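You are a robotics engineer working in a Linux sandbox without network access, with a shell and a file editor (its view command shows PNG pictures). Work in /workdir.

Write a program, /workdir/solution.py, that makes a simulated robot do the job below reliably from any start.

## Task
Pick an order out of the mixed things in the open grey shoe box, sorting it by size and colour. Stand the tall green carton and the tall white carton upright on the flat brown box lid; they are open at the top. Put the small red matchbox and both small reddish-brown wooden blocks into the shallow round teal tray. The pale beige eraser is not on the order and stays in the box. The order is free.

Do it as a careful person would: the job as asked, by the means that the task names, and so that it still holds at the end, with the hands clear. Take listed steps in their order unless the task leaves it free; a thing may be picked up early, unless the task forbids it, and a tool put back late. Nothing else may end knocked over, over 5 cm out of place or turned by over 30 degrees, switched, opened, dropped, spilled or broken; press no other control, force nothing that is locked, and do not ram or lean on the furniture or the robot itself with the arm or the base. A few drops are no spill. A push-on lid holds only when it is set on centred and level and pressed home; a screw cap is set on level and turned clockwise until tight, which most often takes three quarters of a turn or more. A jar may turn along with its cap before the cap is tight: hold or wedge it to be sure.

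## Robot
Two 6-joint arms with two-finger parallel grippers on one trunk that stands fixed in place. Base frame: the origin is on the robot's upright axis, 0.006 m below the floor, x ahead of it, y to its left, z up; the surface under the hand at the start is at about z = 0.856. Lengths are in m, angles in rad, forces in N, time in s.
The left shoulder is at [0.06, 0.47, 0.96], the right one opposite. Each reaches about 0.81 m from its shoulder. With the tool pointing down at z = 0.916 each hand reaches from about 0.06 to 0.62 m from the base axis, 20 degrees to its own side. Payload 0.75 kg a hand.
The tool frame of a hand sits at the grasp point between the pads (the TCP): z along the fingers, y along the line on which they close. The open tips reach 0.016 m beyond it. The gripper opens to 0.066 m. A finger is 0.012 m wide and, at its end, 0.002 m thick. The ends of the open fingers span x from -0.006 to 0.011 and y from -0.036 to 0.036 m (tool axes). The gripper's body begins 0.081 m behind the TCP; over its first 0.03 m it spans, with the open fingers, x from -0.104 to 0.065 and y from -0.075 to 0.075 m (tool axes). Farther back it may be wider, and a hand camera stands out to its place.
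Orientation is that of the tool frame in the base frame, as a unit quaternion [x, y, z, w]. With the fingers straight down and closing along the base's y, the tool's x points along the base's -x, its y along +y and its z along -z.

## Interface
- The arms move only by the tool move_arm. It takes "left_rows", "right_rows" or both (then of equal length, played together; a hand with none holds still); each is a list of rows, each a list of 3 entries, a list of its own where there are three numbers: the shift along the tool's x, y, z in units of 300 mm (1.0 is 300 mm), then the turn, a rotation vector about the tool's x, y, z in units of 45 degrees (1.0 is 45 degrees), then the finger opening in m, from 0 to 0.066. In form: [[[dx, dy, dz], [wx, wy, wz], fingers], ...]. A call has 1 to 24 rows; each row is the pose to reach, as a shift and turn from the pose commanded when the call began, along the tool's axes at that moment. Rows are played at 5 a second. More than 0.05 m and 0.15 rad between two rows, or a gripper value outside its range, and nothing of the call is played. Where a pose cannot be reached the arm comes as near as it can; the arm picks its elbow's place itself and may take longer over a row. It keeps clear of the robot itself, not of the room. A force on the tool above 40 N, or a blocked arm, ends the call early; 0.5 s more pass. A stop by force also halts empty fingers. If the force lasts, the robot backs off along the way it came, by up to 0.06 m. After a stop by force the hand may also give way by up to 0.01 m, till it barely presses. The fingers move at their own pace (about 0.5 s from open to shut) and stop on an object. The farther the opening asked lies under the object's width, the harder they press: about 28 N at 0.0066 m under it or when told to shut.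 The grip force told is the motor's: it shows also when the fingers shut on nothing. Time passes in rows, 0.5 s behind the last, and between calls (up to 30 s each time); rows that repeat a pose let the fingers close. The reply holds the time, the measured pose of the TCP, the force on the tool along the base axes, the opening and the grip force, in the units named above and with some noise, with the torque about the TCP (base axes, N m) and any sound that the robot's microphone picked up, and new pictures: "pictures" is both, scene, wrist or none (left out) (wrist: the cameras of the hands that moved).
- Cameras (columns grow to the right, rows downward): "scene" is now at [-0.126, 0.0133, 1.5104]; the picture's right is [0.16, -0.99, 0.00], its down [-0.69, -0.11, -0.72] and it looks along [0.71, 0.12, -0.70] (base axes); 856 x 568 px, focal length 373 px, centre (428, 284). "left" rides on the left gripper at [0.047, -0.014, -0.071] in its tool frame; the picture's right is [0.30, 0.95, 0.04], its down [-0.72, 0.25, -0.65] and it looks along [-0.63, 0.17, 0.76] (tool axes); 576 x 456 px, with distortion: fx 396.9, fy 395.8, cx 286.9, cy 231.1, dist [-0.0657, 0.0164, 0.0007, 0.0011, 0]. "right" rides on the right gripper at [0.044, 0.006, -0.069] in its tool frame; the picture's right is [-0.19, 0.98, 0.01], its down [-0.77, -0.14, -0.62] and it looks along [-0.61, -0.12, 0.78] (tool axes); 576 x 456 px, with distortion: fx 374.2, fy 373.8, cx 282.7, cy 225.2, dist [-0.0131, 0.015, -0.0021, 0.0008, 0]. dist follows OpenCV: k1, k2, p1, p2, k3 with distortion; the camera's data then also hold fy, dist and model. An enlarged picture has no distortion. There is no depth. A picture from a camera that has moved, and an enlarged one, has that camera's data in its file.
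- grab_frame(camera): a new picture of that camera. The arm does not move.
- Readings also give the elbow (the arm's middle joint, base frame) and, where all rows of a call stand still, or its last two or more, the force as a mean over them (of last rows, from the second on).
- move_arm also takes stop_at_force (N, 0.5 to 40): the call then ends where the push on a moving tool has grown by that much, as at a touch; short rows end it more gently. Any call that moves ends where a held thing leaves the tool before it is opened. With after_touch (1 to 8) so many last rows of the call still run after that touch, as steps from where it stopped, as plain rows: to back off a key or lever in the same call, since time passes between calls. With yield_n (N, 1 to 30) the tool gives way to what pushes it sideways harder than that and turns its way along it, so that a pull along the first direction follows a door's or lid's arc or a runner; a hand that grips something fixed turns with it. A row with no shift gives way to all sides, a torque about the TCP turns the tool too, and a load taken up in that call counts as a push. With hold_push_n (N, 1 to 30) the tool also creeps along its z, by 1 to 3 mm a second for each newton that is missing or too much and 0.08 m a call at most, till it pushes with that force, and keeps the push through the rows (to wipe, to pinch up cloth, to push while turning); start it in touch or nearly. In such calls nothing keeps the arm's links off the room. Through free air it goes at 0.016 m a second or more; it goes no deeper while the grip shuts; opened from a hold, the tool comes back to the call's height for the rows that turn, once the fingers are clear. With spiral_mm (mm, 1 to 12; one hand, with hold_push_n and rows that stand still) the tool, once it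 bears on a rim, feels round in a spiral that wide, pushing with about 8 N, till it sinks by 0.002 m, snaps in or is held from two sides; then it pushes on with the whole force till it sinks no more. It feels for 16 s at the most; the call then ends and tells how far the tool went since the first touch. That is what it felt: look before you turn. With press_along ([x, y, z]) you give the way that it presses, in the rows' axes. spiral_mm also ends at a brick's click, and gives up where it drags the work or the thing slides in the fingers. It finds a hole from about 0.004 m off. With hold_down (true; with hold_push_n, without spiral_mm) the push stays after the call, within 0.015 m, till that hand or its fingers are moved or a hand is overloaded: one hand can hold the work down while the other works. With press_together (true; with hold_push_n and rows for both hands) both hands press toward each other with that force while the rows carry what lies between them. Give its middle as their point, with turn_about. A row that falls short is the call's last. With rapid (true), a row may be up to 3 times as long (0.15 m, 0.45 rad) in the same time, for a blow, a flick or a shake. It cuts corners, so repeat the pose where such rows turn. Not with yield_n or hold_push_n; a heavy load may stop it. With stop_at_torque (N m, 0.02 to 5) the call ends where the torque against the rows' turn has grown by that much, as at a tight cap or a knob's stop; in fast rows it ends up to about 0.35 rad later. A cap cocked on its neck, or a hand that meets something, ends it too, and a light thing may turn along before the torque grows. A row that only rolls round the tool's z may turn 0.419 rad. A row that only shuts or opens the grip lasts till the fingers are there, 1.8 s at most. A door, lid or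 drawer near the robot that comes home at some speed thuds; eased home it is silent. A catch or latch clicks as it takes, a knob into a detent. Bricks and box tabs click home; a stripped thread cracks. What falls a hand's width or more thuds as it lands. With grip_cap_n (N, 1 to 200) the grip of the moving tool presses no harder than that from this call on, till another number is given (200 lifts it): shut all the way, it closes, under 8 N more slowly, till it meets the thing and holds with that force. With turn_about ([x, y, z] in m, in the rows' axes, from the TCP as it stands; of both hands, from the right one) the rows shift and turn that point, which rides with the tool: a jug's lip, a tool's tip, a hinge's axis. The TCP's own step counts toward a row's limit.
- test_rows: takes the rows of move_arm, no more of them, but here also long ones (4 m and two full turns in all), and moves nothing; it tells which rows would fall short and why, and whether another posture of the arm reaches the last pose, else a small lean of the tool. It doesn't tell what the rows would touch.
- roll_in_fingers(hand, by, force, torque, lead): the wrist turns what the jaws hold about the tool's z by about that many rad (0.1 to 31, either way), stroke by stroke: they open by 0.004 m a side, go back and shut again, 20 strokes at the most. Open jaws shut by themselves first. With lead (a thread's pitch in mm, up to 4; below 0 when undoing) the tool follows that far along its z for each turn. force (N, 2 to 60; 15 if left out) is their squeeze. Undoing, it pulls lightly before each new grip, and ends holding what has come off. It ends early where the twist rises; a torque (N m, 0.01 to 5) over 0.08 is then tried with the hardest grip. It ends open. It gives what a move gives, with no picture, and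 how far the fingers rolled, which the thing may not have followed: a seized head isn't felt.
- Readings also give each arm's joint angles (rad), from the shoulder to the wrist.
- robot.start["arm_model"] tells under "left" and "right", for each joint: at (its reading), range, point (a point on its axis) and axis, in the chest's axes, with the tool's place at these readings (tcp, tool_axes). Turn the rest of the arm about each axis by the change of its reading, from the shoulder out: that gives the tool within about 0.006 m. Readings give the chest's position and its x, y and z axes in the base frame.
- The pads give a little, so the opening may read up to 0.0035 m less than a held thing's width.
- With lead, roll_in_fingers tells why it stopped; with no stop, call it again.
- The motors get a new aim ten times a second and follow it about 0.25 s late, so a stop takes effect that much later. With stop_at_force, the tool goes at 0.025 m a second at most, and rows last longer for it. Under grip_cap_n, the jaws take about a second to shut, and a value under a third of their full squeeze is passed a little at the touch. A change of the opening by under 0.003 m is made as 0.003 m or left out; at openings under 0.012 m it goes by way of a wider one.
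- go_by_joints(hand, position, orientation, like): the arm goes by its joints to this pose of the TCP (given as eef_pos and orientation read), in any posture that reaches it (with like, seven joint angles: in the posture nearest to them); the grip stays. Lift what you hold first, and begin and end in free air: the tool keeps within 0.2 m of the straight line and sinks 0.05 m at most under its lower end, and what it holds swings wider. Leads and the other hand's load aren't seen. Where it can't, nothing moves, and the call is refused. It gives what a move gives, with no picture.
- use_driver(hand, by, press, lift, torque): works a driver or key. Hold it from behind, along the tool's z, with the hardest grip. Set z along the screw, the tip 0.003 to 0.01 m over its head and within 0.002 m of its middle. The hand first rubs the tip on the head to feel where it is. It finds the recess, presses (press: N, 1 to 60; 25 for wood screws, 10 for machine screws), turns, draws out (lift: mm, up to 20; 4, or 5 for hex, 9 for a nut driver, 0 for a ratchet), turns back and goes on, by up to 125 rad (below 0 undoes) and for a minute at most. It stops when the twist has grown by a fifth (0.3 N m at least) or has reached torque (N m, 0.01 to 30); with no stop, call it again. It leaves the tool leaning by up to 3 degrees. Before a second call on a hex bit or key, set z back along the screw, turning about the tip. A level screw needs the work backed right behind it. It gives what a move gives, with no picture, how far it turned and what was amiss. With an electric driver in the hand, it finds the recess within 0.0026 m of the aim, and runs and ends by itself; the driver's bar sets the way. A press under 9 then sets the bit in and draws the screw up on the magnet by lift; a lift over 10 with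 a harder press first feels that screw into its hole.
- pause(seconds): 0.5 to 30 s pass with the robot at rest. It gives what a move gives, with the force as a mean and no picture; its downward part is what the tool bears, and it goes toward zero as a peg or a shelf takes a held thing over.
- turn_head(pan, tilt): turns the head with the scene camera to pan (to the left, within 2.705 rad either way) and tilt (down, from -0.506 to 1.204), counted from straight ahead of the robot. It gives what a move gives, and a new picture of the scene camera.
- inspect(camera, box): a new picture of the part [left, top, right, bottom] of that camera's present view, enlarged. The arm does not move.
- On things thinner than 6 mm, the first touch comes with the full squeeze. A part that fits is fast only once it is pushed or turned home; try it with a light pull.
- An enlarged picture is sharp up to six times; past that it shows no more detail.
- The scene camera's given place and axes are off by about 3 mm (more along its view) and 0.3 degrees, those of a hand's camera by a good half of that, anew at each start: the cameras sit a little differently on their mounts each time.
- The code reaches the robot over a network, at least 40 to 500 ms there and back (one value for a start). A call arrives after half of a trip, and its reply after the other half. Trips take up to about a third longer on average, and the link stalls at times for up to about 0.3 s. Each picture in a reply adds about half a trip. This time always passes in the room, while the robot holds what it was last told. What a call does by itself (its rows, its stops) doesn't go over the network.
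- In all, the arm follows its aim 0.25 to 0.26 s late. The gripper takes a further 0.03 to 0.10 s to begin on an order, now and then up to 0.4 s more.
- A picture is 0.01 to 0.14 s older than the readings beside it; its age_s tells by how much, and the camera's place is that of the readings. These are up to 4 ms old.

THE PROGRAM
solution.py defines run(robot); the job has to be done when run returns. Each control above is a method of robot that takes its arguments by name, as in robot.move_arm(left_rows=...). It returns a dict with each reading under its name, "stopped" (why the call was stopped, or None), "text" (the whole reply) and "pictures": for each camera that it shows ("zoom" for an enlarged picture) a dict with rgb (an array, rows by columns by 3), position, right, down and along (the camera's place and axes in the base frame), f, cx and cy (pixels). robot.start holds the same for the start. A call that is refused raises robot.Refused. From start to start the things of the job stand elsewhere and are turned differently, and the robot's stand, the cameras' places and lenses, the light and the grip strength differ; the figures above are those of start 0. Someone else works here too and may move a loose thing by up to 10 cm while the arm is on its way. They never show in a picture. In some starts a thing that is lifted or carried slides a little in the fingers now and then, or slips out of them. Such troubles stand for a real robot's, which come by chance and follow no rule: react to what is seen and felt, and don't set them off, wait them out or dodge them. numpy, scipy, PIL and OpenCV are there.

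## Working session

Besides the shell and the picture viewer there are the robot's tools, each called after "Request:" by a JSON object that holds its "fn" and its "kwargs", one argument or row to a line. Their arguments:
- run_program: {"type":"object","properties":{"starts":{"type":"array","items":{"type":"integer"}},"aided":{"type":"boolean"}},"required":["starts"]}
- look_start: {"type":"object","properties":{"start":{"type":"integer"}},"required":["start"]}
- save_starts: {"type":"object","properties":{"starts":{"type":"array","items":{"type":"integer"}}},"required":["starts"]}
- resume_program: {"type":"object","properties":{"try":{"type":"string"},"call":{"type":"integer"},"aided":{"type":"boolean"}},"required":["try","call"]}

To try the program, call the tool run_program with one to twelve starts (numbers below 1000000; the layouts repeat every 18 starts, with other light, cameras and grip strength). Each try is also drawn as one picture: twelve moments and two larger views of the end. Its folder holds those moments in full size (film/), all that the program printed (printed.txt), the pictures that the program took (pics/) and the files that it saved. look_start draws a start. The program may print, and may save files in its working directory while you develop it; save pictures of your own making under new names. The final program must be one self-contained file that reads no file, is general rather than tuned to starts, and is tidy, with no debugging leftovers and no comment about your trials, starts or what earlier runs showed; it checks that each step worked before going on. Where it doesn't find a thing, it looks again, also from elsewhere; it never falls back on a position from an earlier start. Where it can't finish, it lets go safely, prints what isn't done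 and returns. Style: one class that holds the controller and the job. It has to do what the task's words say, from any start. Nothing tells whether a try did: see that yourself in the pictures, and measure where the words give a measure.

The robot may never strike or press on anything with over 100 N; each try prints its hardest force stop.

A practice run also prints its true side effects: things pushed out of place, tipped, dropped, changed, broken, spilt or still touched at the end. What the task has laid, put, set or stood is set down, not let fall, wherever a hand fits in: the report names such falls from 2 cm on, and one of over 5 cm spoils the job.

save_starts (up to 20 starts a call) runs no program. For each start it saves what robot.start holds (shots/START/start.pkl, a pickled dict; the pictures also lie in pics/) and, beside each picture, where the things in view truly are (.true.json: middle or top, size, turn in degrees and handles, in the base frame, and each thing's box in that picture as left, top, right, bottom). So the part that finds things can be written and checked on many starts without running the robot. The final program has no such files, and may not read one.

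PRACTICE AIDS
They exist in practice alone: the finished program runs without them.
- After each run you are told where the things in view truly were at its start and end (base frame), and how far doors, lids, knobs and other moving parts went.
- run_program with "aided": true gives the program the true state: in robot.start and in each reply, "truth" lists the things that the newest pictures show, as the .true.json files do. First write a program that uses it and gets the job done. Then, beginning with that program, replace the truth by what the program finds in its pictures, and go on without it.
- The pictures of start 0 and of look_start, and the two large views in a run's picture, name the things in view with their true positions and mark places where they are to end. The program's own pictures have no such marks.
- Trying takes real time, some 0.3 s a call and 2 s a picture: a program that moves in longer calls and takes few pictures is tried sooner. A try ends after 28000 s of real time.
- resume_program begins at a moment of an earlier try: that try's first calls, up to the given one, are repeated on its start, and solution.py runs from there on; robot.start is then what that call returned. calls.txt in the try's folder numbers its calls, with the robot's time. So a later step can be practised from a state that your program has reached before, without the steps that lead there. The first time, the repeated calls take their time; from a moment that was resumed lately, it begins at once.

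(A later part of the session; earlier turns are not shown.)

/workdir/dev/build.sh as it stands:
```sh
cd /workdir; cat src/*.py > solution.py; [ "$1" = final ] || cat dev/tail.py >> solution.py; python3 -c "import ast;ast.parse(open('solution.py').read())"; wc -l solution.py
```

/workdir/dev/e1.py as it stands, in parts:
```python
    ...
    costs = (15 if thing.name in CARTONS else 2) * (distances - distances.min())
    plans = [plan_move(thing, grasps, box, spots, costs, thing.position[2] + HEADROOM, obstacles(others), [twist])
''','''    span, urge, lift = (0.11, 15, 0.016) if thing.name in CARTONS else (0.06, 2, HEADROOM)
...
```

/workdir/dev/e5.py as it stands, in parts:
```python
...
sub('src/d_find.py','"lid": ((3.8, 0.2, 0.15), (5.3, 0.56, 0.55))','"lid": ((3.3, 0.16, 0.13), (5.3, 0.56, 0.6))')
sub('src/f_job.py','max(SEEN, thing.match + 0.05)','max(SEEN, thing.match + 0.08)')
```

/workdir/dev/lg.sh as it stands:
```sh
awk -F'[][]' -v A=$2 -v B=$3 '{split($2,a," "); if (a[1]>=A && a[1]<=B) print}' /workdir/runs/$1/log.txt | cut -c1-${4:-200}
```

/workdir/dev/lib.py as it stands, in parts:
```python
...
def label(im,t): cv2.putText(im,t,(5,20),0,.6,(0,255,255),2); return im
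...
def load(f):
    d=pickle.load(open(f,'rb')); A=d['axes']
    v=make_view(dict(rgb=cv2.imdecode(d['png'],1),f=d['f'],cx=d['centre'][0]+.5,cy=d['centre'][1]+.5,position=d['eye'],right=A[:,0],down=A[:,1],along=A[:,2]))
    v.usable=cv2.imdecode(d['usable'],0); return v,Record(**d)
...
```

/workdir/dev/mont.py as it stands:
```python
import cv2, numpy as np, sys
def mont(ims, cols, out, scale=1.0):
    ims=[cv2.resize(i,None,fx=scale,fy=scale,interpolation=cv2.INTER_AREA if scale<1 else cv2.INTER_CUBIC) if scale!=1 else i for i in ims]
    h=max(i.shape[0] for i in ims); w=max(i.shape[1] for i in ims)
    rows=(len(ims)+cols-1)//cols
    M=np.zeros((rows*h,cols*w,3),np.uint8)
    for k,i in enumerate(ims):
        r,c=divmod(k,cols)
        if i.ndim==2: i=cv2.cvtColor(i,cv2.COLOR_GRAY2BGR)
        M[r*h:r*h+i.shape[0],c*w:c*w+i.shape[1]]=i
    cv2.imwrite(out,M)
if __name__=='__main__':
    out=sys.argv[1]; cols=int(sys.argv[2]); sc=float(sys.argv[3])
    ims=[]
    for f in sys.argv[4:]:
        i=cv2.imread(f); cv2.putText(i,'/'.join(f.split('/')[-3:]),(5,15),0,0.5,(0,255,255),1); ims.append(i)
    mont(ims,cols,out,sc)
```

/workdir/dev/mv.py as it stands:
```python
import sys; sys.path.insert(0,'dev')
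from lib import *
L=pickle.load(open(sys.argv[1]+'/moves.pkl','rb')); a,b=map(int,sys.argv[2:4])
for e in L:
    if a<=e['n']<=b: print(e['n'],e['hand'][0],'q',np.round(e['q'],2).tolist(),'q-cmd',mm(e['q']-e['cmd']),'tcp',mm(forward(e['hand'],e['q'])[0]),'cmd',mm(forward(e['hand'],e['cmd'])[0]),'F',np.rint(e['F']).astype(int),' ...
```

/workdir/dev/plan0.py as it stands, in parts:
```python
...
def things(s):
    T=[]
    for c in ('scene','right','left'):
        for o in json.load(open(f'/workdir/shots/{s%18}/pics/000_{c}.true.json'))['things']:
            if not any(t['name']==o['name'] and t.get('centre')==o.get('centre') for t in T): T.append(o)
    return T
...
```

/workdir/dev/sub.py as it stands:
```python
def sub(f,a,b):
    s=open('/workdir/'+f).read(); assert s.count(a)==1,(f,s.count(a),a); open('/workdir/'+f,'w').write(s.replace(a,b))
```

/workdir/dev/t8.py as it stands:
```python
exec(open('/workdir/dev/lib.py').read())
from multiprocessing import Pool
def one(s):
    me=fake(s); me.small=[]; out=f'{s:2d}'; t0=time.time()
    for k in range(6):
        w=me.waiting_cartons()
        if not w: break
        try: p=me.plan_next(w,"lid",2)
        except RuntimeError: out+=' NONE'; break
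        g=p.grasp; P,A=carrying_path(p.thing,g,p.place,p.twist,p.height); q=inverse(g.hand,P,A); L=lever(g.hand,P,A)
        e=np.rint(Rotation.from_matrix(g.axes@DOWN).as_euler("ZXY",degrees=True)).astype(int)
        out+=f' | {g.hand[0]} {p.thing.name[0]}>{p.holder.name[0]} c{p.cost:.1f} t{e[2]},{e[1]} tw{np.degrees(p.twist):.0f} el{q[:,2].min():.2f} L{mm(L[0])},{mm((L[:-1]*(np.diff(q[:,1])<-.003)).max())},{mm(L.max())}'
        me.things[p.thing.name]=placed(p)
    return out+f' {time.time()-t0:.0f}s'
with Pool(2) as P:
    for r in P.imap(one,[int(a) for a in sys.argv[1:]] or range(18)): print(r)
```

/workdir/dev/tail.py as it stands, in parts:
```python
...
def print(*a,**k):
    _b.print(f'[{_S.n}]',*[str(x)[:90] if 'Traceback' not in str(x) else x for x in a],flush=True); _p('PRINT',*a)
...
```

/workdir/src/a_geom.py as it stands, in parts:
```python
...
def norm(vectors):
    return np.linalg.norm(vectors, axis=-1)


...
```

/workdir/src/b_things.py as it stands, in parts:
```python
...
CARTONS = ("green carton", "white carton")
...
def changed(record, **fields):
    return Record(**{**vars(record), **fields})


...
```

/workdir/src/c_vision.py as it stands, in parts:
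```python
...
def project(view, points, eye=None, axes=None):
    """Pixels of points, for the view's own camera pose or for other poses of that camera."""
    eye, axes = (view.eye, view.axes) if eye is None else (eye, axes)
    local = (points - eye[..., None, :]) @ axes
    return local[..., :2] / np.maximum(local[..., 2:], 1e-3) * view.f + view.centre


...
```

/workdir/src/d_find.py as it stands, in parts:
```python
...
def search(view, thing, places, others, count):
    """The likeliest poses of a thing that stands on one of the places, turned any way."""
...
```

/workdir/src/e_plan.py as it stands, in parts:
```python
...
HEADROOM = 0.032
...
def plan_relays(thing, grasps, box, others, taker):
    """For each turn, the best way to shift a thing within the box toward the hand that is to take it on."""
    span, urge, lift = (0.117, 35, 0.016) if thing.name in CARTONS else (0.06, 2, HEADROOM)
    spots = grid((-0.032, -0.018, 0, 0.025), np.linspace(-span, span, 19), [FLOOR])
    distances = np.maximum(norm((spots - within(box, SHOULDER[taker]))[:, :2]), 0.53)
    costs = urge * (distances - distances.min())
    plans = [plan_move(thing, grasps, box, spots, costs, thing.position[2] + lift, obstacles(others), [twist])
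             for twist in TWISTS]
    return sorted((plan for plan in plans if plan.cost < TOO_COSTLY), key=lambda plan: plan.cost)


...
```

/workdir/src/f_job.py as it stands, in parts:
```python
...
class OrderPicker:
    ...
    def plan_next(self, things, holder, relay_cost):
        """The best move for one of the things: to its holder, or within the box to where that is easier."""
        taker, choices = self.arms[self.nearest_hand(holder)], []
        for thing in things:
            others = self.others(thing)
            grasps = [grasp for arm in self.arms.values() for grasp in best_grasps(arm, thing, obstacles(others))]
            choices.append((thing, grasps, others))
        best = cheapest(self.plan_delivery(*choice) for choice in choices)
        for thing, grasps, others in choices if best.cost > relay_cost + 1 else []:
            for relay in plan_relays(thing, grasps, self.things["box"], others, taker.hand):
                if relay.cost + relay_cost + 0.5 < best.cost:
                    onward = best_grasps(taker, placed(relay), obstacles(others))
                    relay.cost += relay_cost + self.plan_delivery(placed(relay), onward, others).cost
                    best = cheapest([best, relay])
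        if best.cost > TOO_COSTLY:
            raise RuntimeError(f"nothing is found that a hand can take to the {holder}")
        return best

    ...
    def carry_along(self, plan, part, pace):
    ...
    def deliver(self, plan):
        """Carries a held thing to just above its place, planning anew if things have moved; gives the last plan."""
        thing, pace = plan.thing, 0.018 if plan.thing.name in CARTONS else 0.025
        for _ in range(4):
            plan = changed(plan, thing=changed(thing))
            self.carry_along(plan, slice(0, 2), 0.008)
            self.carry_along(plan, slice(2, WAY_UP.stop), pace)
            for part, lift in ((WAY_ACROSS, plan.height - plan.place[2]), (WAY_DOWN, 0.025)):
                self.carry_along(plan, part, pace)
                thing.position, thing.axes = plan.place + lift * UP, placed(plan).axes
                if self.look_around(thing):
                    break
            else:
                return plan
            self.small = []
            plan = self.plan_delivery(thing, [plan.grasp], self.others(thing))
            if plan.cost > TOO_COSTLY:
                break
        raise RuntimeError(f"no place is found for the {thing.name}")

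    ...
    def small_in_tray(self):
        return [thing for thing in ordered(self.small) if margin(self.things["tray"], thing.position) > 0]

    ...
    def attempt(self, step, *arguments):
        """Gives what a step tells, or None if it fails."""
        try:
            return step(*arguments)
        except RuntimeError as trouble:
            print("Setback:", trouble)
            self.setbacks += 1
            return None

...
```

```bash
cd /workdir && cat > dev/stats.py <<'E'
import glob,re,sys,numpy as np,collections
S=collections.defaultdict(list)
for r in sorted(sum([glob.glob(f'/workdir/runs/{a}_*') for a in sys.argv[1:]],[])):
    n=r.split('start')[1]; L=open(r+'/log.txt').read().split('\n')
    for i,l in enumerate(L):
        m=re.search(r'(survey|measured|again) (\w+).* m([\d.]+)',l)
        if m: S[m[1]+' '+m[2]].append((float(m[3]),n+':'+l[1:4].strip()))
        m=re.search(r'around False (.*)',l)
        if m:
            for k,x in zip(('box','lid','tray','green','white'),m[1].split()): S[('parked ' if 'anchor' in L[i-1] else 'around ')+k].append((float(x),n+':'+l[1:4].strip()))
        if 'around True' in l or 'TEXT' in l: print(n,l[:230])
        if 'calibrated' in l: S['cal']+=[(float(x.split()[-1]),n) for x in L[i-4:i] if 'align' in x]
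        m=re.search(r' F \[(.*?)\]',l)
        if m: S['-Fz'].append((-float(m[1].split()[2]),n+':'+l[1:4].strip())); S['-|F|'].append((-round(float(np.linalg.norm([float(x) for x in m[1].split()]))),n+':'+l[1:4].strip()))
for k in sorted(S):
    if not k.startswith('around'): print(k,len(S[k]),' '.join(f'{a}({b})' for a,b in sorted(S[k])[:5]))
E
python3 dev/stats.py 014 015
```

```text
56 [125 297] TEXT ['stopped in row 7 (right hand): the held thing left the tool; the commanded pose is now the measured one'] [[0.75, 0.37, 1.63, -0.0, 1.18, -1.38]]
68 [158 410] TEXT ['stopped in row 8 (right hand): the held thing left the tool; the commanded pose is now the measured one'] [[0.76, 0.3, 1.78, -0.35, 0.73, 1.12]]
71 [140 308] TEXT ['stopped in row 5 (right hand): the force on the tool passed its limit at 44 N (the readings are from after the stop); the commanded pose is now the measured one'] [[0.01, -0.02, 2.28, 0.22, 1.08, -2.66]]
72 [ 62 148] around True box[431  21 855] y-4 s[220 320 120] m0.87 lid[448 355 854] y-4 s[208 307  35] m0.82 tray[ 431 -339  855] y-0 s[208 208  21] m0.83 green carton[451 426 889] y38 s[110  51 188] m0.67 white carton[ 444  298 1007
72 [ 82 190] around True box[431  21 855] y-4 s[220 320 120] m0.87 lid[448 355 854] y-4 s[208 307  35] m0.80 tray[ 431 -339  855] y-0 s[208 208  21] m0.83 green carton[443 402 890] y22 s[110  51 188] m0.81 white carton[450 294 890] y
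81 [ 46 103] around True box[394  10 840] y7 s[220 320 120] m0.86 lid[348 341 840] y7 s[208 307  35] m0.82 tray[ 447 -400  840] y0 s[208 208  21] m0.85 green carton[354 402 875] y15 s[127  59 189] m0.84 white carton[391  43 844] y19 
82 [ 76 179] around True box[389 -51 853] y4 s[221 321 120] m0.87 lid[370 265 853] y3 s[209 309  35] m0.92 tray[ 410 -366  853] y-0 s[208 208  21] m0.83 green carton[377 323 888] y-4 s[119  55 190] m0.82 white carton[390  13 857] y3 
-Fz 1589 -31.0(71:173) -29.0(57:169) -29.0(65:164) -28.0(71:139) -26.0(58:139)
-|F| 1589 -33(72:165) -32(71:173) -32(87:126) -32(87:96) -31(72:163)
again block 36 0.35(84:118) 0.73(87:88) 0.76(77:120) 0.77(71:153) 0.78(72:157)
again green 18 0.62(72:21) 0.69(87:21) 0.7(77:21) 0.72(82:21) 0.73(78:21)
again matchbox 21 0.46(80:122) 0.58(80:178) 0.59(80:168) 0.69(85:152) 0.7(72:93)
again white 26 0.77(77:50) 0.77(84:85) 0.78(57:87) 0.78(58:56) 0.78(71:56)
cal 70 0.59(68) 0.59(68) 0.63(72) 0.64(57) 0.64(65)
measured green 18 0.6(88:17) 0.66(85:17) 0.69(77:17) 0.7(68:18) 0.72(56:17)
measured white 18 0.61(88:17) 0.63(79:17) 0.73(77:17) 0.73(78:17) 0.75(57:18)
parked box 97 0.71(65:112) 0.72(84:151) 0.73(65:202) 0.74(56:80) 0.75(65:81)
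parked green 97 0.73(56:111) 0.73(56:158) 0.73(56:188) 0.73(56:217) 0.73(56:47)
parked lid 97 0.71(57:145) 0.74(77:113) 0.74(77:146) 0.74(77:178) 0.76(57:48)
parked tray 97 0.7(84:212) 0.72(57:145) 0.74(77:113) 0.76(79:218) 0.76(80:115)
parked white 97 0.72(57:48) 0.73(57:113) 0.73(57:145) 0.73(65:112) 0.73(65:141)
survey box 18 0.71(65:12) 0.8(72:12) 0.8(80:12) 0.8(81:12) 0.8(87:12)
survey green 18 0.74(56:12) 0.75(80:12) 0.76(71:12) 0.76(77:12) 0.76(87:12)
survey lid 18 0.8(57:12) 0.8(72:12) 0.81(68:12) 0.81(77:12) 0.82(85:12)
survey tray 18 0.81(72:12) 0.84(68:12) 0.84(73:12) 0.85(57:12) 0.85(79:12)
survey white 18 0.72(58:12) 0.74(77:12) 0.76(79:12) 0.76(81:12) 0.79(88:12)
```

```bash
cd /workdir && for s in 88 72; do grep "survey\|measured\|again [gw]\|calibrated\|fingers.* 0 " runs/015_start$s/log.txt | head -15| cut -c1-130; done; bash dev/lg.sh 015_start82 50 76 130 | grep -v "anchor\|align"; python3 dev/mont.py /tmp/a.png 3 1 runs/015_start88/v017_cal[01].jpg runs/015_start72/v021_again.jpg
```

```text
[ 12  17] survey box[404 -91 848] y4 s[220 320 120] m0.84
[ 12  17] survey lid[378 242 848] y4 s[208 308  35] m0.90
[ 12  17] survey tray[ 427 -429  848] y0 s[208 208  21] m0.86
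[ 12  17] survey green carton[398  26 852] y-3 s[121  56 188] m0.78
[ 12  17] survey white carton[409 -52 852] y15 s[109  45 160] m0.79
[ 17  31] calibrated left [ 16   4   3 -62 -31 -33  -3  -4  -2]
[ 17  31] measured green carton[400  31 852] y-3 s[123  57 186] m0.60
[ 17  31] measured white carton[410 -49 853] y11 s[109  46 160] m0.61
[ 21  49] again green carton[404  28 853] y-3 s[123  57 186] m0.78 shift [ 4 -3  0]
[ 28  61]   fingers left 0 0.0572 20.8
[ 51 119] calibrated right [ 12   4  -2 -50   4  -8   4   0  -2]
[ 53 125] again white carton[406 -53 853] y15 s[109  46 160] m0.79 shift [-4 -4  1]
[ 60 137]   fingers right 0 0.0444 20.4
[ 84 190] again white carton[384  15 852] y15 s[109  46 160] m0.79 shift [-1  0  0]
[ 91 203]   fingers left 0 0.0446 21.1
[ 12  19] survey box[431  21 855] y-4 s[220 320 120] m0.80
[ 12  19] survey lid[448 355 854] y-4 s[208 307  35] m0.80
[ 12  19] survey tray[ 431 -339  855] y-0 s[208 208  21] m0.81
[ 12  19] survey green carton[443 133 859] y8 s[116  54 185] m0.77
[ 12  19] survey white carton[434  62 859] y5 s[120  50 175] m0.89
[ 17  34] calibrated left [  5  -9   6  -3 -25  54   0  -4   2]
[ 17  34] measured green carton[443 135 859] y8 s[110  51 188] m0.81
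[ 17  34] measured white carton[437  62 859] y5 s[119  50 173] m0.89
[ 21  52] again green carton[448 138 859] y8 s[110  51 189] m0.62 shift [5 3 0]
[ 28  66]   fingers left 0 0.0515 19.4
[ 51 124] again white carton[436  64 859] y3 s[119  50 173] m0.79 shift [-1  2  0]
[ 58 139]   fingers left 0 0.0483 21.8
[ 88 206] calibrated right [  4   3   3 -30   3 -35  -2  -1   0]
[100 241]   fingers right 0 0.03 10.0
[133 315]   fingers right 0 0.0464 10.2
[ 50 120] calibrated right [ -8  -4   2  52  14 -34   2   1   1]
[ 54 136] again white carton[400 -37 857] y-7 s[122  51 176] m0.78 shift [ 0 -1  0]
[ 55 138]   r [ 351  -30 1069] lag [ 0  1 -1] F [ 4 24  4] M 0.24 w 66
[ 56 140]   r [ 358  -32 1059] lag [0 0 4] F [1 9 6] M 0.23 w 66
[ 57 142]   r [ 365  -33 1039] lag [-1  0  0] F [-1  1  6] M 0.2 w 66
[ 58 144]   r [ 374  -33 1024] lag [0 1 0] F [-1  2  6] M 0.23 w 66
[ 59 145]   r [ 381  -34 1008] lag [0 1 0] F [1 4 5] M 0.21 w 66
[ 60 147]   r [390 -35 992] lag [ 0  1 -1] F [-2 -2  4] M 0.22 w 66
[ 61 148]   fingers right 0 0.0497 23.2
[ 62 150]   r [389 -35 992] lag [ 0  0 -5] F [  2   4 -14] M -0.27 w 50
[ 63 152]   r [ 389  -36 1006] lag [-1 -1 -3] F [  2   4 -16] M -0.18 w 50
[ 64 154]   r [ 368   27 1018] lag [ 7 -5  8] F [ -5 -24  -1] M 0.62 w 51
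[ 65 154] around False 0.42 0.73 0.49 0.81 0.86
[ 66 156]   r [ 368   30 1017] lag [ 7 -2 21] F [ 1 11 17] M 0.87 w 51
[ 67 156] around False 0.42 0.72 0.50 0.81 0.86
[ 68 159]   r [ 367   30 1017] lag [ 7 -2 12] F [2 0 8] M 0.35 w 51
[ 70 162]   fingers right 0.066 0.066 0.0
[ 71 165]   r [ 322   25 1107] lag [ 2  1 -2] F [ 0 -2 -9] M -0.19 w 66
[ 76 179] around True box[389 -51 853] y4 s[221 321 120] m0.87 lid[370 265 853] y3 s[209 309  35] m0.92 tray[ 410 -366  853] y-0 s
[ 76 179] PLAN 0.5 left white carton g0.4 w51/66 [180   0  48] off[ -9   0 137] back[ 0  0 92] -> lid[374 208 888] tw0
```

View /tmp/a.png

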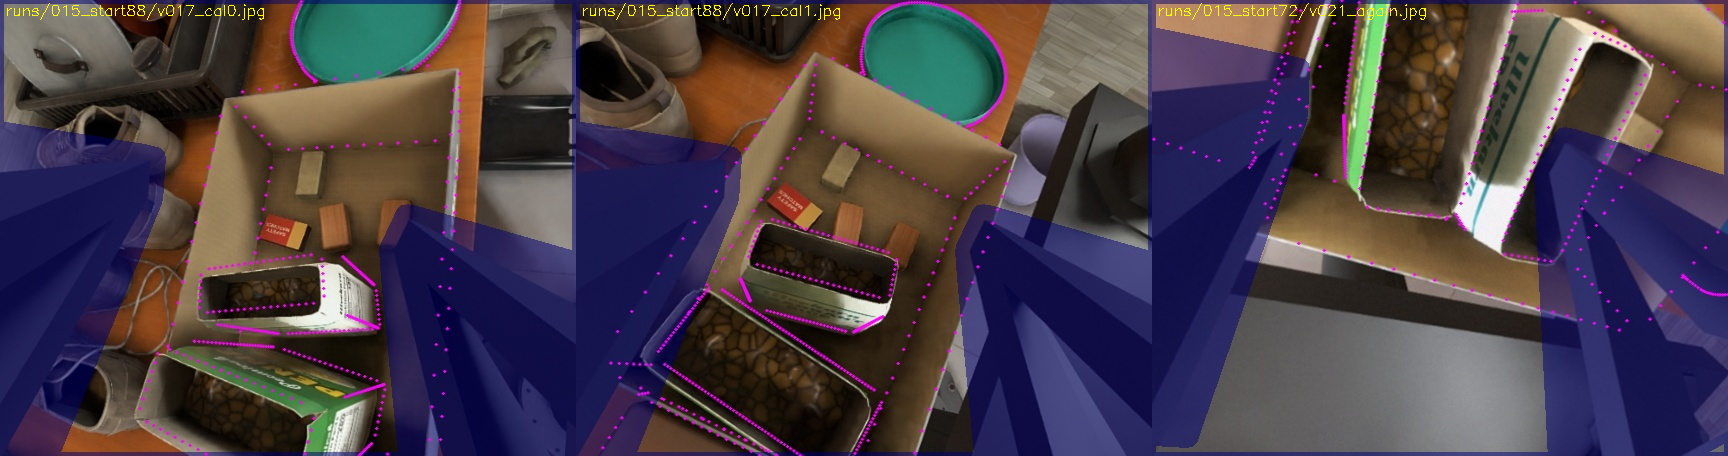

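```bash
cd /workdir && grep PLAN runs/015_start82/log.txt | sed -n 2p; python3 dev/mv.py runs/015_start82 61 71; python3 dev/mont.py /tmp/a.png 2 1 runs/015_start82/v06[57]_around.jpg
```

```text
[ 46 103] PLAN 3.2 right white carton g0.5 w51/66 [180   0  54] off[-10   0 136] back[-47   0  93] -> box[370  33 857] tw15
61 r q [1.24, 0.51, 1.35, -1.05, 1.21, -1.42] q-cmd [ 3  9 -4  5  5  2] tcp [387 -26 998] cmd [ 388  -27 1002] F [-3  0  5] M [-0.08, 0.13, -0.19] 0
62 r q [1.24, 0.51, 1.35, -1.05, 1.21, -1.42] q-cmd [ 3 68 13 12 -1  8] tcp [386 -26 998] cmd [ 388  -29 1040] F [  2   4 -14] M [0.26, -0.11, 0.4] 1
63 r q [1.24, 0.49, 1.33, -1.04, 1.23, -1.46] q-cmd [ 3 64 26 11 -8  7] tcp [ 386  -27 1013] cmd [ 388  -30 1057] F [  2   4 -16] M [0.17, -0.13, 0.34] 1
64 r q [1.3, 0.54, 1.23, -1.04, 1.11, -1.62] q-cmd [-12   7  10  -4  17 -16] tcp [ 363   36 1024] cmd [ 356   44 1031] F [ -5 -24  -1] M [-0.62, -0.07, -0.43] 1
66 r q [1.3, 0.54, 1.24, -1.08, 1.09, -1.59] q-cmd [ -7  -3 -15 -22  17 -20] tcp [ 362   39 1023] cmd [ 355   42 1013] F [ 1 11 17] M [-0.87, -0.03, -0.97] 1
68 r q [1.3, 0.54, 1.24, -1.08, 1.09, -1.59] q-cmd [ -7   3   2 -32   3   3] tcp [ 362   39 1024] cmd [ 355   42 1021] F [2 0 8] M [-0.31, -0.31, -0.36] 1
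69 r q [1.3, 0.54, 1.24, -1.07, 1.09, -1.6] q-cmd [ 0 26  4  8  1 -3] tcp [ 362   39 1023] cmd [ 362   38 1041] F [ -4 -13  -6] M [0.26, -0.09, 0.32] 0
70 r q [1.3, 0.54, 1.24, -1.07, 1.1, -1.6] q-cmd [ 0 26  4  7  3 -5] tcp [ 362   39 1023] cmd [ 362   38 1041] F [-2 -9 -4] M [0.22, 0.18, 0.23] 0
71 r q [1.38, 0.45, 1.06, -0.96, 1.32, -1.79] q-cmd [-5 47 13  5 -8  0] tcp [ 318   31 1115] cmd [ 315   24 1145] F [ 0 -2 -9] M [0.22, -0.17, 0.3] 0
```

View /tmp/a.png

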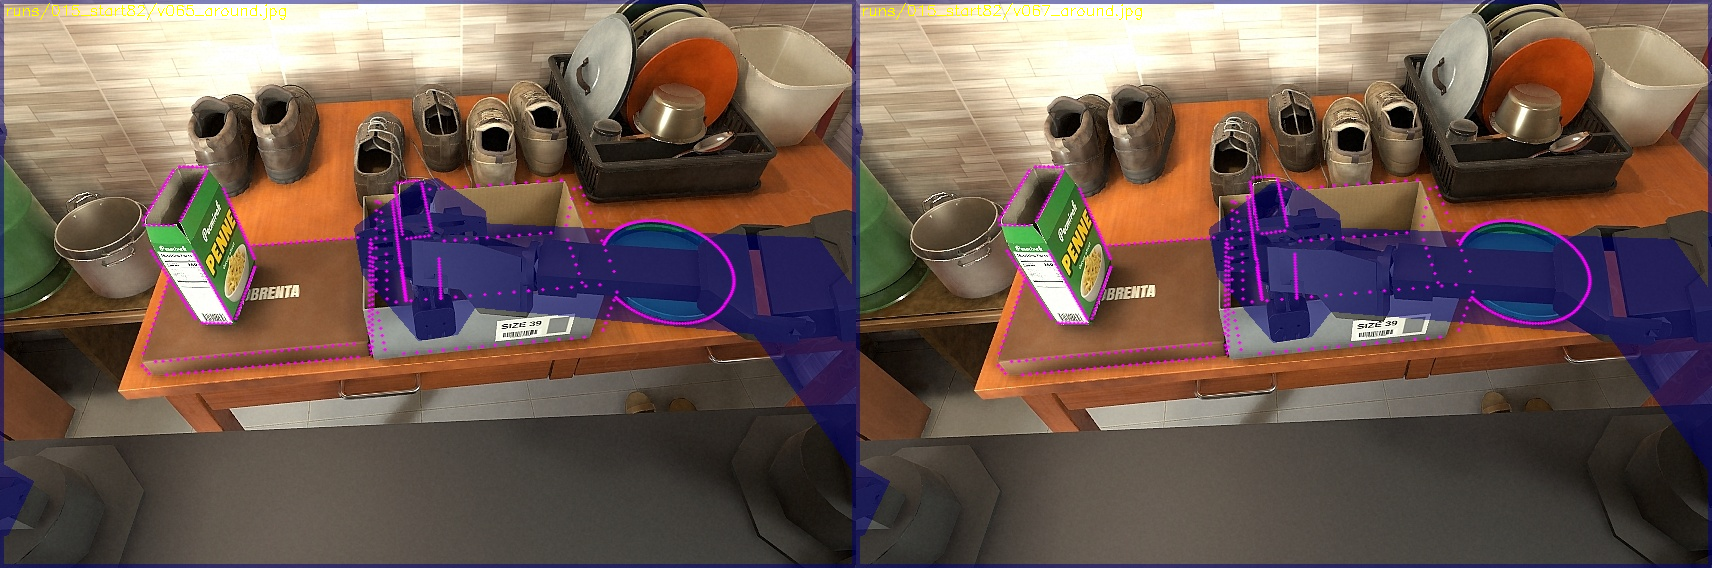

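```bash
cd /workdir && ls runs/015_start82/film; ls runs/015_start82/pics | grep png | tr '\n' ' ' | cut -c1-600; python3 - <<'E'
exec(open('/workdir/dev/lib.py').read())
ims=[]
for n in ('045','065','067','076'):
    f=glob.glob(f'runs/015_start82/d0*_scene.pkl'); f=min(f,key=lambda x:abs(int(x.split('/d')[1][:3])-int(n)))
    v,d=load(f); c=project(v,np.array([[.37,-.02,.95]]))[0].astype(int)
    ims.append(label(cv2.resize(cv2.convertScaleAbs(v.rgb[c[1]-110:c[1]+120,c[0]-130:c[0]+170,::-1],alpha=1.6),None,fx=2.6,fy=2.6,interpolation=cv2.INTER_CUBIC),f[-14:]))
cv2.imwrite('/tmp/a.png',np.vstack([np.hstack(ims[:2]),np.hstack(ims[2:])]))
E
```

```text
00_0s.png
01_27s.png
02_50s.png
03_73s.png
04_102s.png
05_142s.png
06_169s.png
07_213s.png
08_271s.png
09_335s.png
10_393s.png
11_487s.png
000_left.png 000_right.png 000_scene.png 011_scene.png 012_zoom.png 013_zoom.png 014_zoom.png 015_zoom.png 018_left.png 020_left.png 027_left.png 042_zoom.png 044_zoom.png 060_zoom.png 063_right.png 065_right.png 071_right.png 084_zoom.png 086_zoom.png 098_zoom.png 103_left.png 116_zoom.png 118_zoom.png 133_zoom.png 134_zoom.png 135_zoom.png 138_right.png 143_right.png 156_zoom.png 158_zoom.png 175_zoom.png 176_zoom.png 178_right.png 182_right.png 194_zoom.png 196_zoom.png 209_zoom.png 210_zoom.png 212_right.png 217_right.png 230_zoom.png 232_zoom.png 245_zoom.png 246_zoom.png 247_zoom.png 248
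```

View /tmp/a.png

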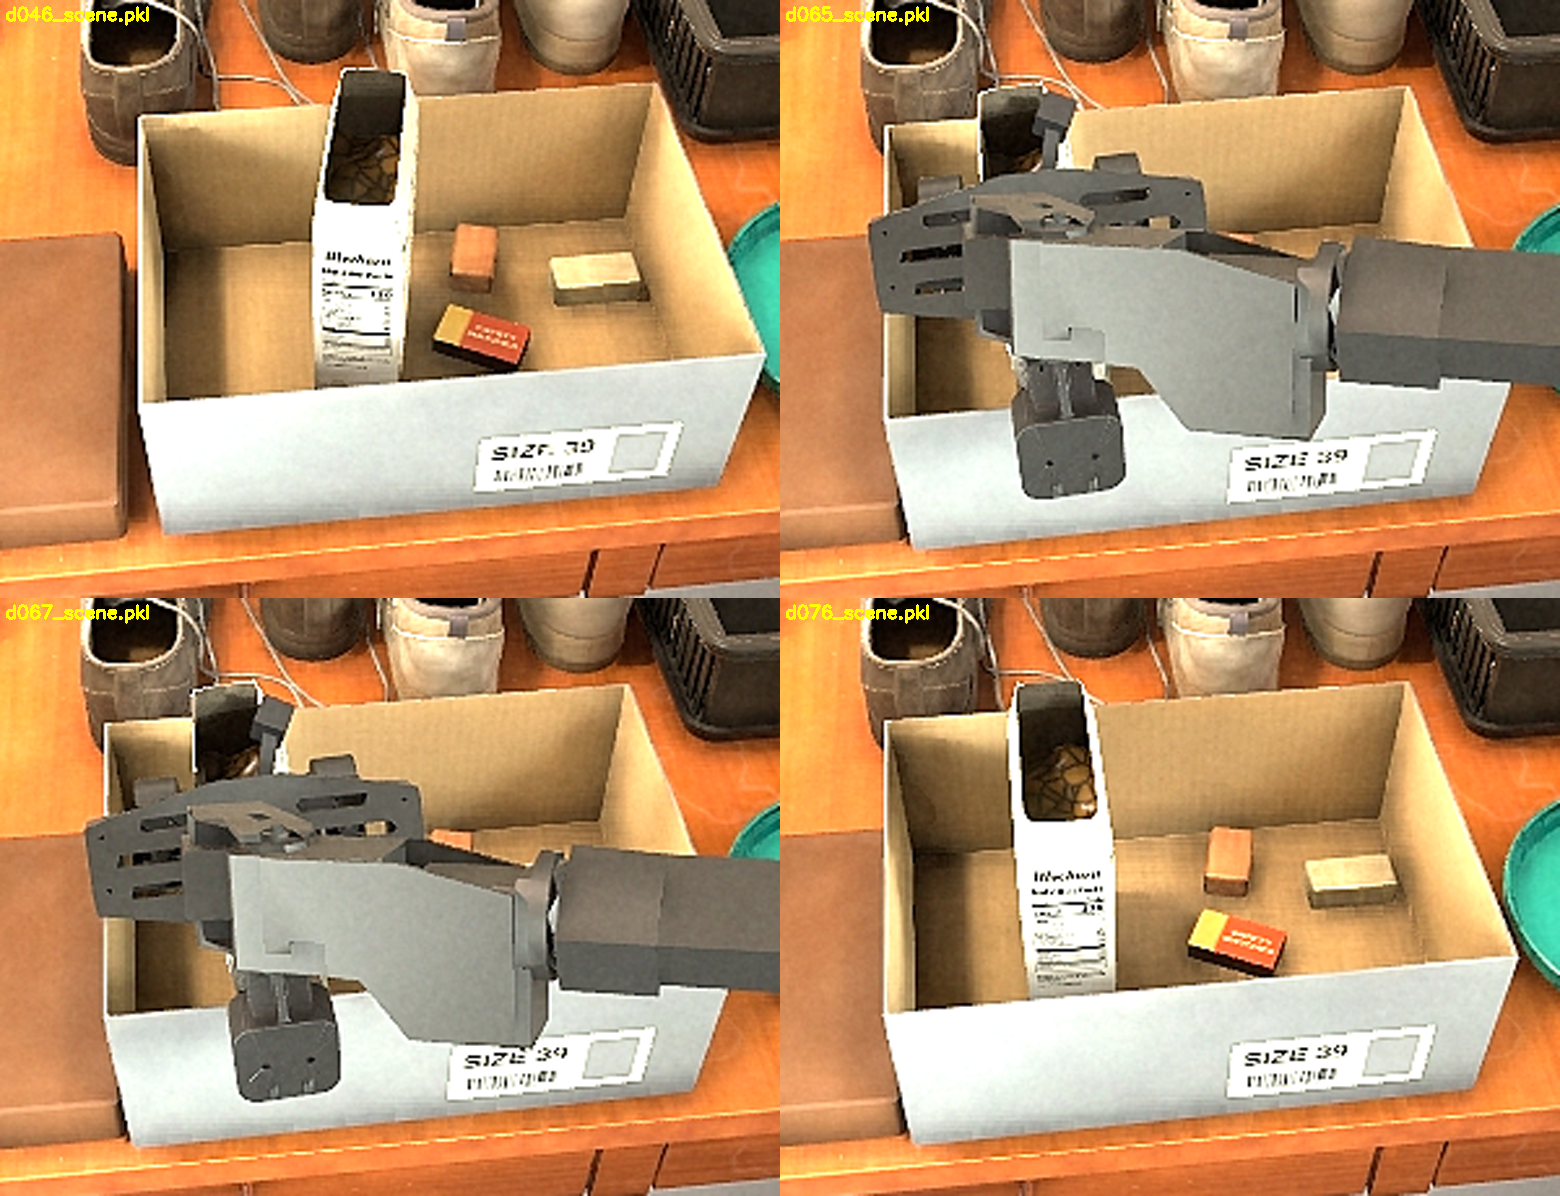

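```bash
cd /workdir && cat > dev/slides.py <<'E'
import glob,re,sys,collections
S=collections.defaultdict(list)
for r in sorted(sum([glob.glob(f'/workdir/runs/{a}_*') for a in sys.argv[1:]],[])):
    z=zg=None
    for l in open(r+'/log.txt'):
        m=re.search(r'PLAN [\d.]+ (\w)\w+ (\w+).* -> (\w+)',l)
        if m: plan=m.groups()
        m=re.search(r'   [lr] \[(.*?)\]',l)
        if m: z=int(m[1].split()[2])
        if re.search(r'fingers \w+ 0 ',l): zg=z
        elif 'fingers' in l and zg and 'PRINT' not in l:
            d=z-zg-(32 if plan[2]=='lid' else 0); S[plan].append((d,r.split('start')[1])); zg=None
for k in sorted(S): print(k,' '.join(f'{d}'+(f'({s})' if abs(d)>8 else '') for d,s in sorted(S[k])))
E
python3 dev/slides.py 012 014 015 016 017; export OMP_NUM_THREADS=1 OPENBLAS_NUM_THREADS=1; python3 dev/t8.py | cut -d'|' -f1,3- > /tmp/a.txt; sed -i 's/(0.117, 35, 0.016)/(0.117, 35, 0.032)/' src/e_plan.py; python3 dev/t8.py | cut -d'|' -f1,3- > /tmp/b.txt; paste -d'\n' /tmp/a.txt /tmp/b.txt | grep ">b\|NONE\| r "
```

```text
('l', 'green', 'lid') -7 -5 -5 -4 -4 -4 -4 -3 -3 -3 -3 -3 -3 -3 -2 -2 -2 -2 -2 -2 -2 -2 -1 0 0 1 2 3 4 5
('l', 'white', 'lid') -24(3) -19(17) -6 -6 -5 -5 -4 -4 -4 -4 -4 -3 -3 -3 -2 -2 -2 -2 -2 -2 -2 -1 0 1 3 3 8
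('r', 'block', 'tray') -11(2) -5 -5 -5 -4 -4 -4 -4 -3 -3 -3 -3 -3 -3 -3 -3 -2 -2 -2 -2 -2 -2 -2 -1 -1 -1 -1 -1 -1 -1 -1 0 0 0 0 0 0 1 1 1 1 1 2 2 2 3 3 3 4 5 8 10(3) 142(77) 144(72) 144(77) 144(81) 145(81) 146(87) 147(81) 148(82)
('r', 'matchbox', 'tray') -8 -4 -3 -3 -3 -2 -2 -2 -2 -2 -2 -2 -1 -1 0 0 0 0 0 0 0 1 1 1 2 3 3 4 4 145(72) 146(82) 147(72)
('r', 'white', 'box') -4 -4 -3 -2 -2 -1 -1 -1 -1 -1 -1 4 5 5 25(82)
('r', 'white', 'lid') -1 25(2)
 2 | r w>b c3.7 t36,0 tw0 el1.33 L468,468,508 | l w>l c0.7 t60,0 tw0 el1.17 L550,550,550 7s
 2 | r w>b c3.7 t36,0 tw0 el1.29 L468,468,508 | l w>l c0.7 t60,0 tw0 el1.17 L550,550,550 7s
 3 | r w>b c4.0 t30,0 tw15 el1.20 L467,0,519 | l w>l c1.1 t54,0 tw0 el1.14 L556,556,556 10s
 3 | r w>b c4.0 t30,0 tw15 el1.18 L467,467,519 | l w>l c1.1 t54,0 tw0 el1.14 L556,556,556 10s
 4 | r w>b c3.4 t54,0 tw-15 el1.15 L503,503,560 | l w>l c0.5 t48,0 tw15 el1.19 L515,515,515 16s
 4 | r w>b c3.5 t54,0 tw-15 el1.14 L503,503,560 | l w>l c0.5 t48,0 tw15 el1.19 L515,515,515 16s
 6 | r w>b c3.8 t30,0 tw0 el1.26 L504,0,524 | l w>l c0.6 t48,0 tw0 el1.15 L536,536,536 9s
 6 | r w>b c3.8 t30,0 tw0 el1.21 L504,504,524 | l w>l c0.6 t48,0 tw0 el1.15 L536,536,536 9s
 7 | r w>b c3.0 t42,0 tw0 el1.27 L467,467,517 | l w>l c0.4 t36,0 tw0 el1.16 L521,521,521 9s
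 7 | r w>b c3.0 t42,0 tw0 el1.23 L467,467,517 | l w>l c0.4 t36,0 tw0 el1.16 L521,521,521 10s
10 | r w>b c3.4 t48,0 tw15 el1.16 L525,0,559 | l w>l c0.5 t42,0 tw0 el1.16 L522,522,522 9s
10 | r w>b c3.4 t54,0 tw15 el1.21 L524,524,557 | l w>l c0.5 t42,0 tw0 el1.16 L522,522,522 10s
11 | r w>b c4.5 t36,0 tw-30 el1.24 L466,466,509 | l w>l c1.2 t60,0 tw15 el1.18 L558,558,558 7s
11 | r w>b c4.5 t36,0 tw-30 el1.21 L466,466,509 | l w>l c1.2 t60,0 tw15 el1.18 L558,558,558 8s
12 | r w>b c2.7 t24,0 tw0 el1.22 L469,0,518 | l w>l c0.4 t42,0 tw0 el1.17 L519,519,519 7s
12 | r w>b c2.7 t24,0 tw0 el1.20 L469,469,518 | l w>l c0.4 t42,0 tw0 el1.17 L519,519,519 8s
14 | r w>b c3.9 t24,0 tw0 el1.21 L469,0,512 | l w>l c1.2 t54,0 tw0 el1.17 L556,556,556 9s
14 | r w>b c3.9 t24,0 tw0 el1.19 L469,469,512 | l w>l c1.2 t54,0 tw0 el1.17 L556,556,556 10s
16 | r w>b c3.7 t42,0 tw-15 el1.20 L510,510,546 | l w>l c0.4 t42,0 tw0 el1.17 L543,543,543 7s
16 | r w>b c3.7 t42,0 tw-15 el1.18 L510,510,546 | l w>l c0.4 t42,0 tw0 el1.17 L543,543,543 8s
17 | r w>l c1.9 t60,0 tw30 el1.18 L408,408,576 3s
17 | r w>l c1.9 t60,0 tw30 el1.18 L408,408,576 3s
```

```bash
cd /workdir && python3 - <<'E'
import sys; sys.path.insert(0,'dev')
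from sub import sub
sub('src/e_plan.py','span, urge, lift = (0.117, 35, 0.032) if thing.name in CARTONS else (0.06, 2, HEADROOM)','span, urge = (0.117, 35) if thing.name in CARTONS else (0.06, 2)')
sub('src/e_plan.py','thing.position[2] + lift, obstacles','thing.position[2] + HEADROOM, obstacles')
E
awk '/PLAN.*right white.*lid/{p=1} p{print; n++} n>30{exit}' runs/012_start2/log.txt | grep -v "anchor\|align" | cut -c1-140
```

```text
[ 77 170] PLAN 0.6 right white carton g0.5 w51/66 [180   0  54] off[-10   0 140] back[ 0  0 93] -> lid[350 124 875] tw45
[ 81 185] again white carton[333 -28 845] y2 s[121  51 181] m0.79 shift [-5 -1  1]
[ 82 188]   r [ 322  -27 1062] lag [0 2 0] F [ 0 -1  6] M -0.12 w 66
[ 83 189]   r [ 322  -28 1047] lag [-1  0  0] F [0 4 6] M 0.2 w 66
[ 84 191]   r [ 323  -28 1032] lag [0 0 1] F [0 3 6] M 0.21 w 66
[ 85 193]   r [ 322  -28 1018] lag [0 0 2] F [-1  3  5] M 0.23 w 66
[ 86 194]   r [ 322  -29 1000] lag [-1  0  0] F [-1  3  6] M 0.15 w 66
[ 87 196]   r [323 -28 986] lag [0 0 1] F [-1  3  6] M 0.16 w 66
[ 88 197]   fingers right 0 0.0502 20.8
[ 89 199]   r [ 322  -29 1011] lag [ 0 -1 -3] F [  1   2 -17] M -0.19 w 50
[ 90 202]   r [ 323  -31 1130] lag [ 1 -1 -3] F [  2   3 -15] M -0.14 w 50
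[ 91 206]   r [ 333   98 1134] lag [ 0  0 -5] F [ -9 -23 -14] M 0.23 w 50
[ 92 206] around False 0.74 0.78 0.63 0.77 0.75
[ 93 209]   r [ 342  116 1034] lag [-1  0 -5] F [ -9 -26 -11] M 0.0 w 50
[ 94 209] around True box[ 369 -124  840] y2 s[220 320 120] m0.70 lid[326 207 839] y2 s[208 308  35] m0.80 tray[ 377 -482  840] y0 s[207 207
[ 95 212]   r [ 344  116 1043] lag [  1   1 -16] F [  5  19 -16] M 0.21 w 50
[ 96 214] TEXT ['stopped in row 4 (right hand): the force on the tool passed its limit at 40 N (the readings are from after the stop); the c
[ 98 217]   fingers right 0.066 0.066 0.0
[100 222] TEXT ['right hand out of reach, approached as far as the arm can: row 6 (row 6: the arm is stretched; short by 0.004 m and 0.052 r
[100 222] PRINT Setback: the right arm stopped: out of reach
[104 234] around True box[ 369 -124  840] y2 s[220 320 120] m0.87 lid[326 207 839] y2 s[208 308  35] m0.73 tray[ 377 -482  840] y0 s[207 207
[105 234] small:
[107 242] small: matchbox[ 374 -187  844] y-63 s[55 31 14] m0.82 block[ 315 -167  844] y-88 s[51 31 20] m0.79 block[ 441 -171  844] y-87 s[5
[107 242] small: eraser[ 419 -243  844] y-86 s[54 27 20] m0.65
[107 242] PLAN 0.3 right matchbox g0.3 w31/53 [-170    5    0] off[-3  0 18] back[-1  4 48] -> tray[ 419 -482  844] tw15
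[110 262] again matchbox[ 371 -186  845] y-63 s[55 31 14] m0.85 shift [-3  1  1]
[111 263]   r [ 369 -180  902] lag [-4  1 -1] F [4 2 5] M 0.33 w 53
[112 265]   r [ 369 -180  896] lag [-3  1  1] F [-5 -3  3] M 0.3 w 53
```

```bash
cd /workdir && python3 - <<'E'
import sys; sys.path.insert(0,'dev')
from sub import sub
sub('src/f_job.py','''            plan = changed(plan, thing=changed(thing))
            self.carry_along(plan, slice(0, 2), 0.008)''','''            plan, tray = changed(plan, thing=changed(thing)), self.things["tray"]
            delivered = [other for other in self.small_in_tray() if other is not thing]
            self.carry_along(plan, slice(0, 2), 0.008)''')
sub('src/f_job.py','''            self.small = []
            plan = self.plan_delivery''','''            for other in delivered:
                other.position = other.position + self.things["tray"].position - tray.position
            plan = self.plan_delivery''')
sub('src/f_job.py','''        except RuntimeError as trouble:
            print("Setback:", trouble)''','''        except (RuntimeError, ValueError) as trouble:
            print("Setback:", trouble)''')
sub('src/f_job.py','''        for thing, grasps, others in choices if best.cost > relay_cost + 1 else []:
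''','''        if best.cost < relay_cost + 1:
            return best
        for thing, grasps, others in choices:
''')
E
bash dev/build.sh
```

```text
1567 solution.py
```

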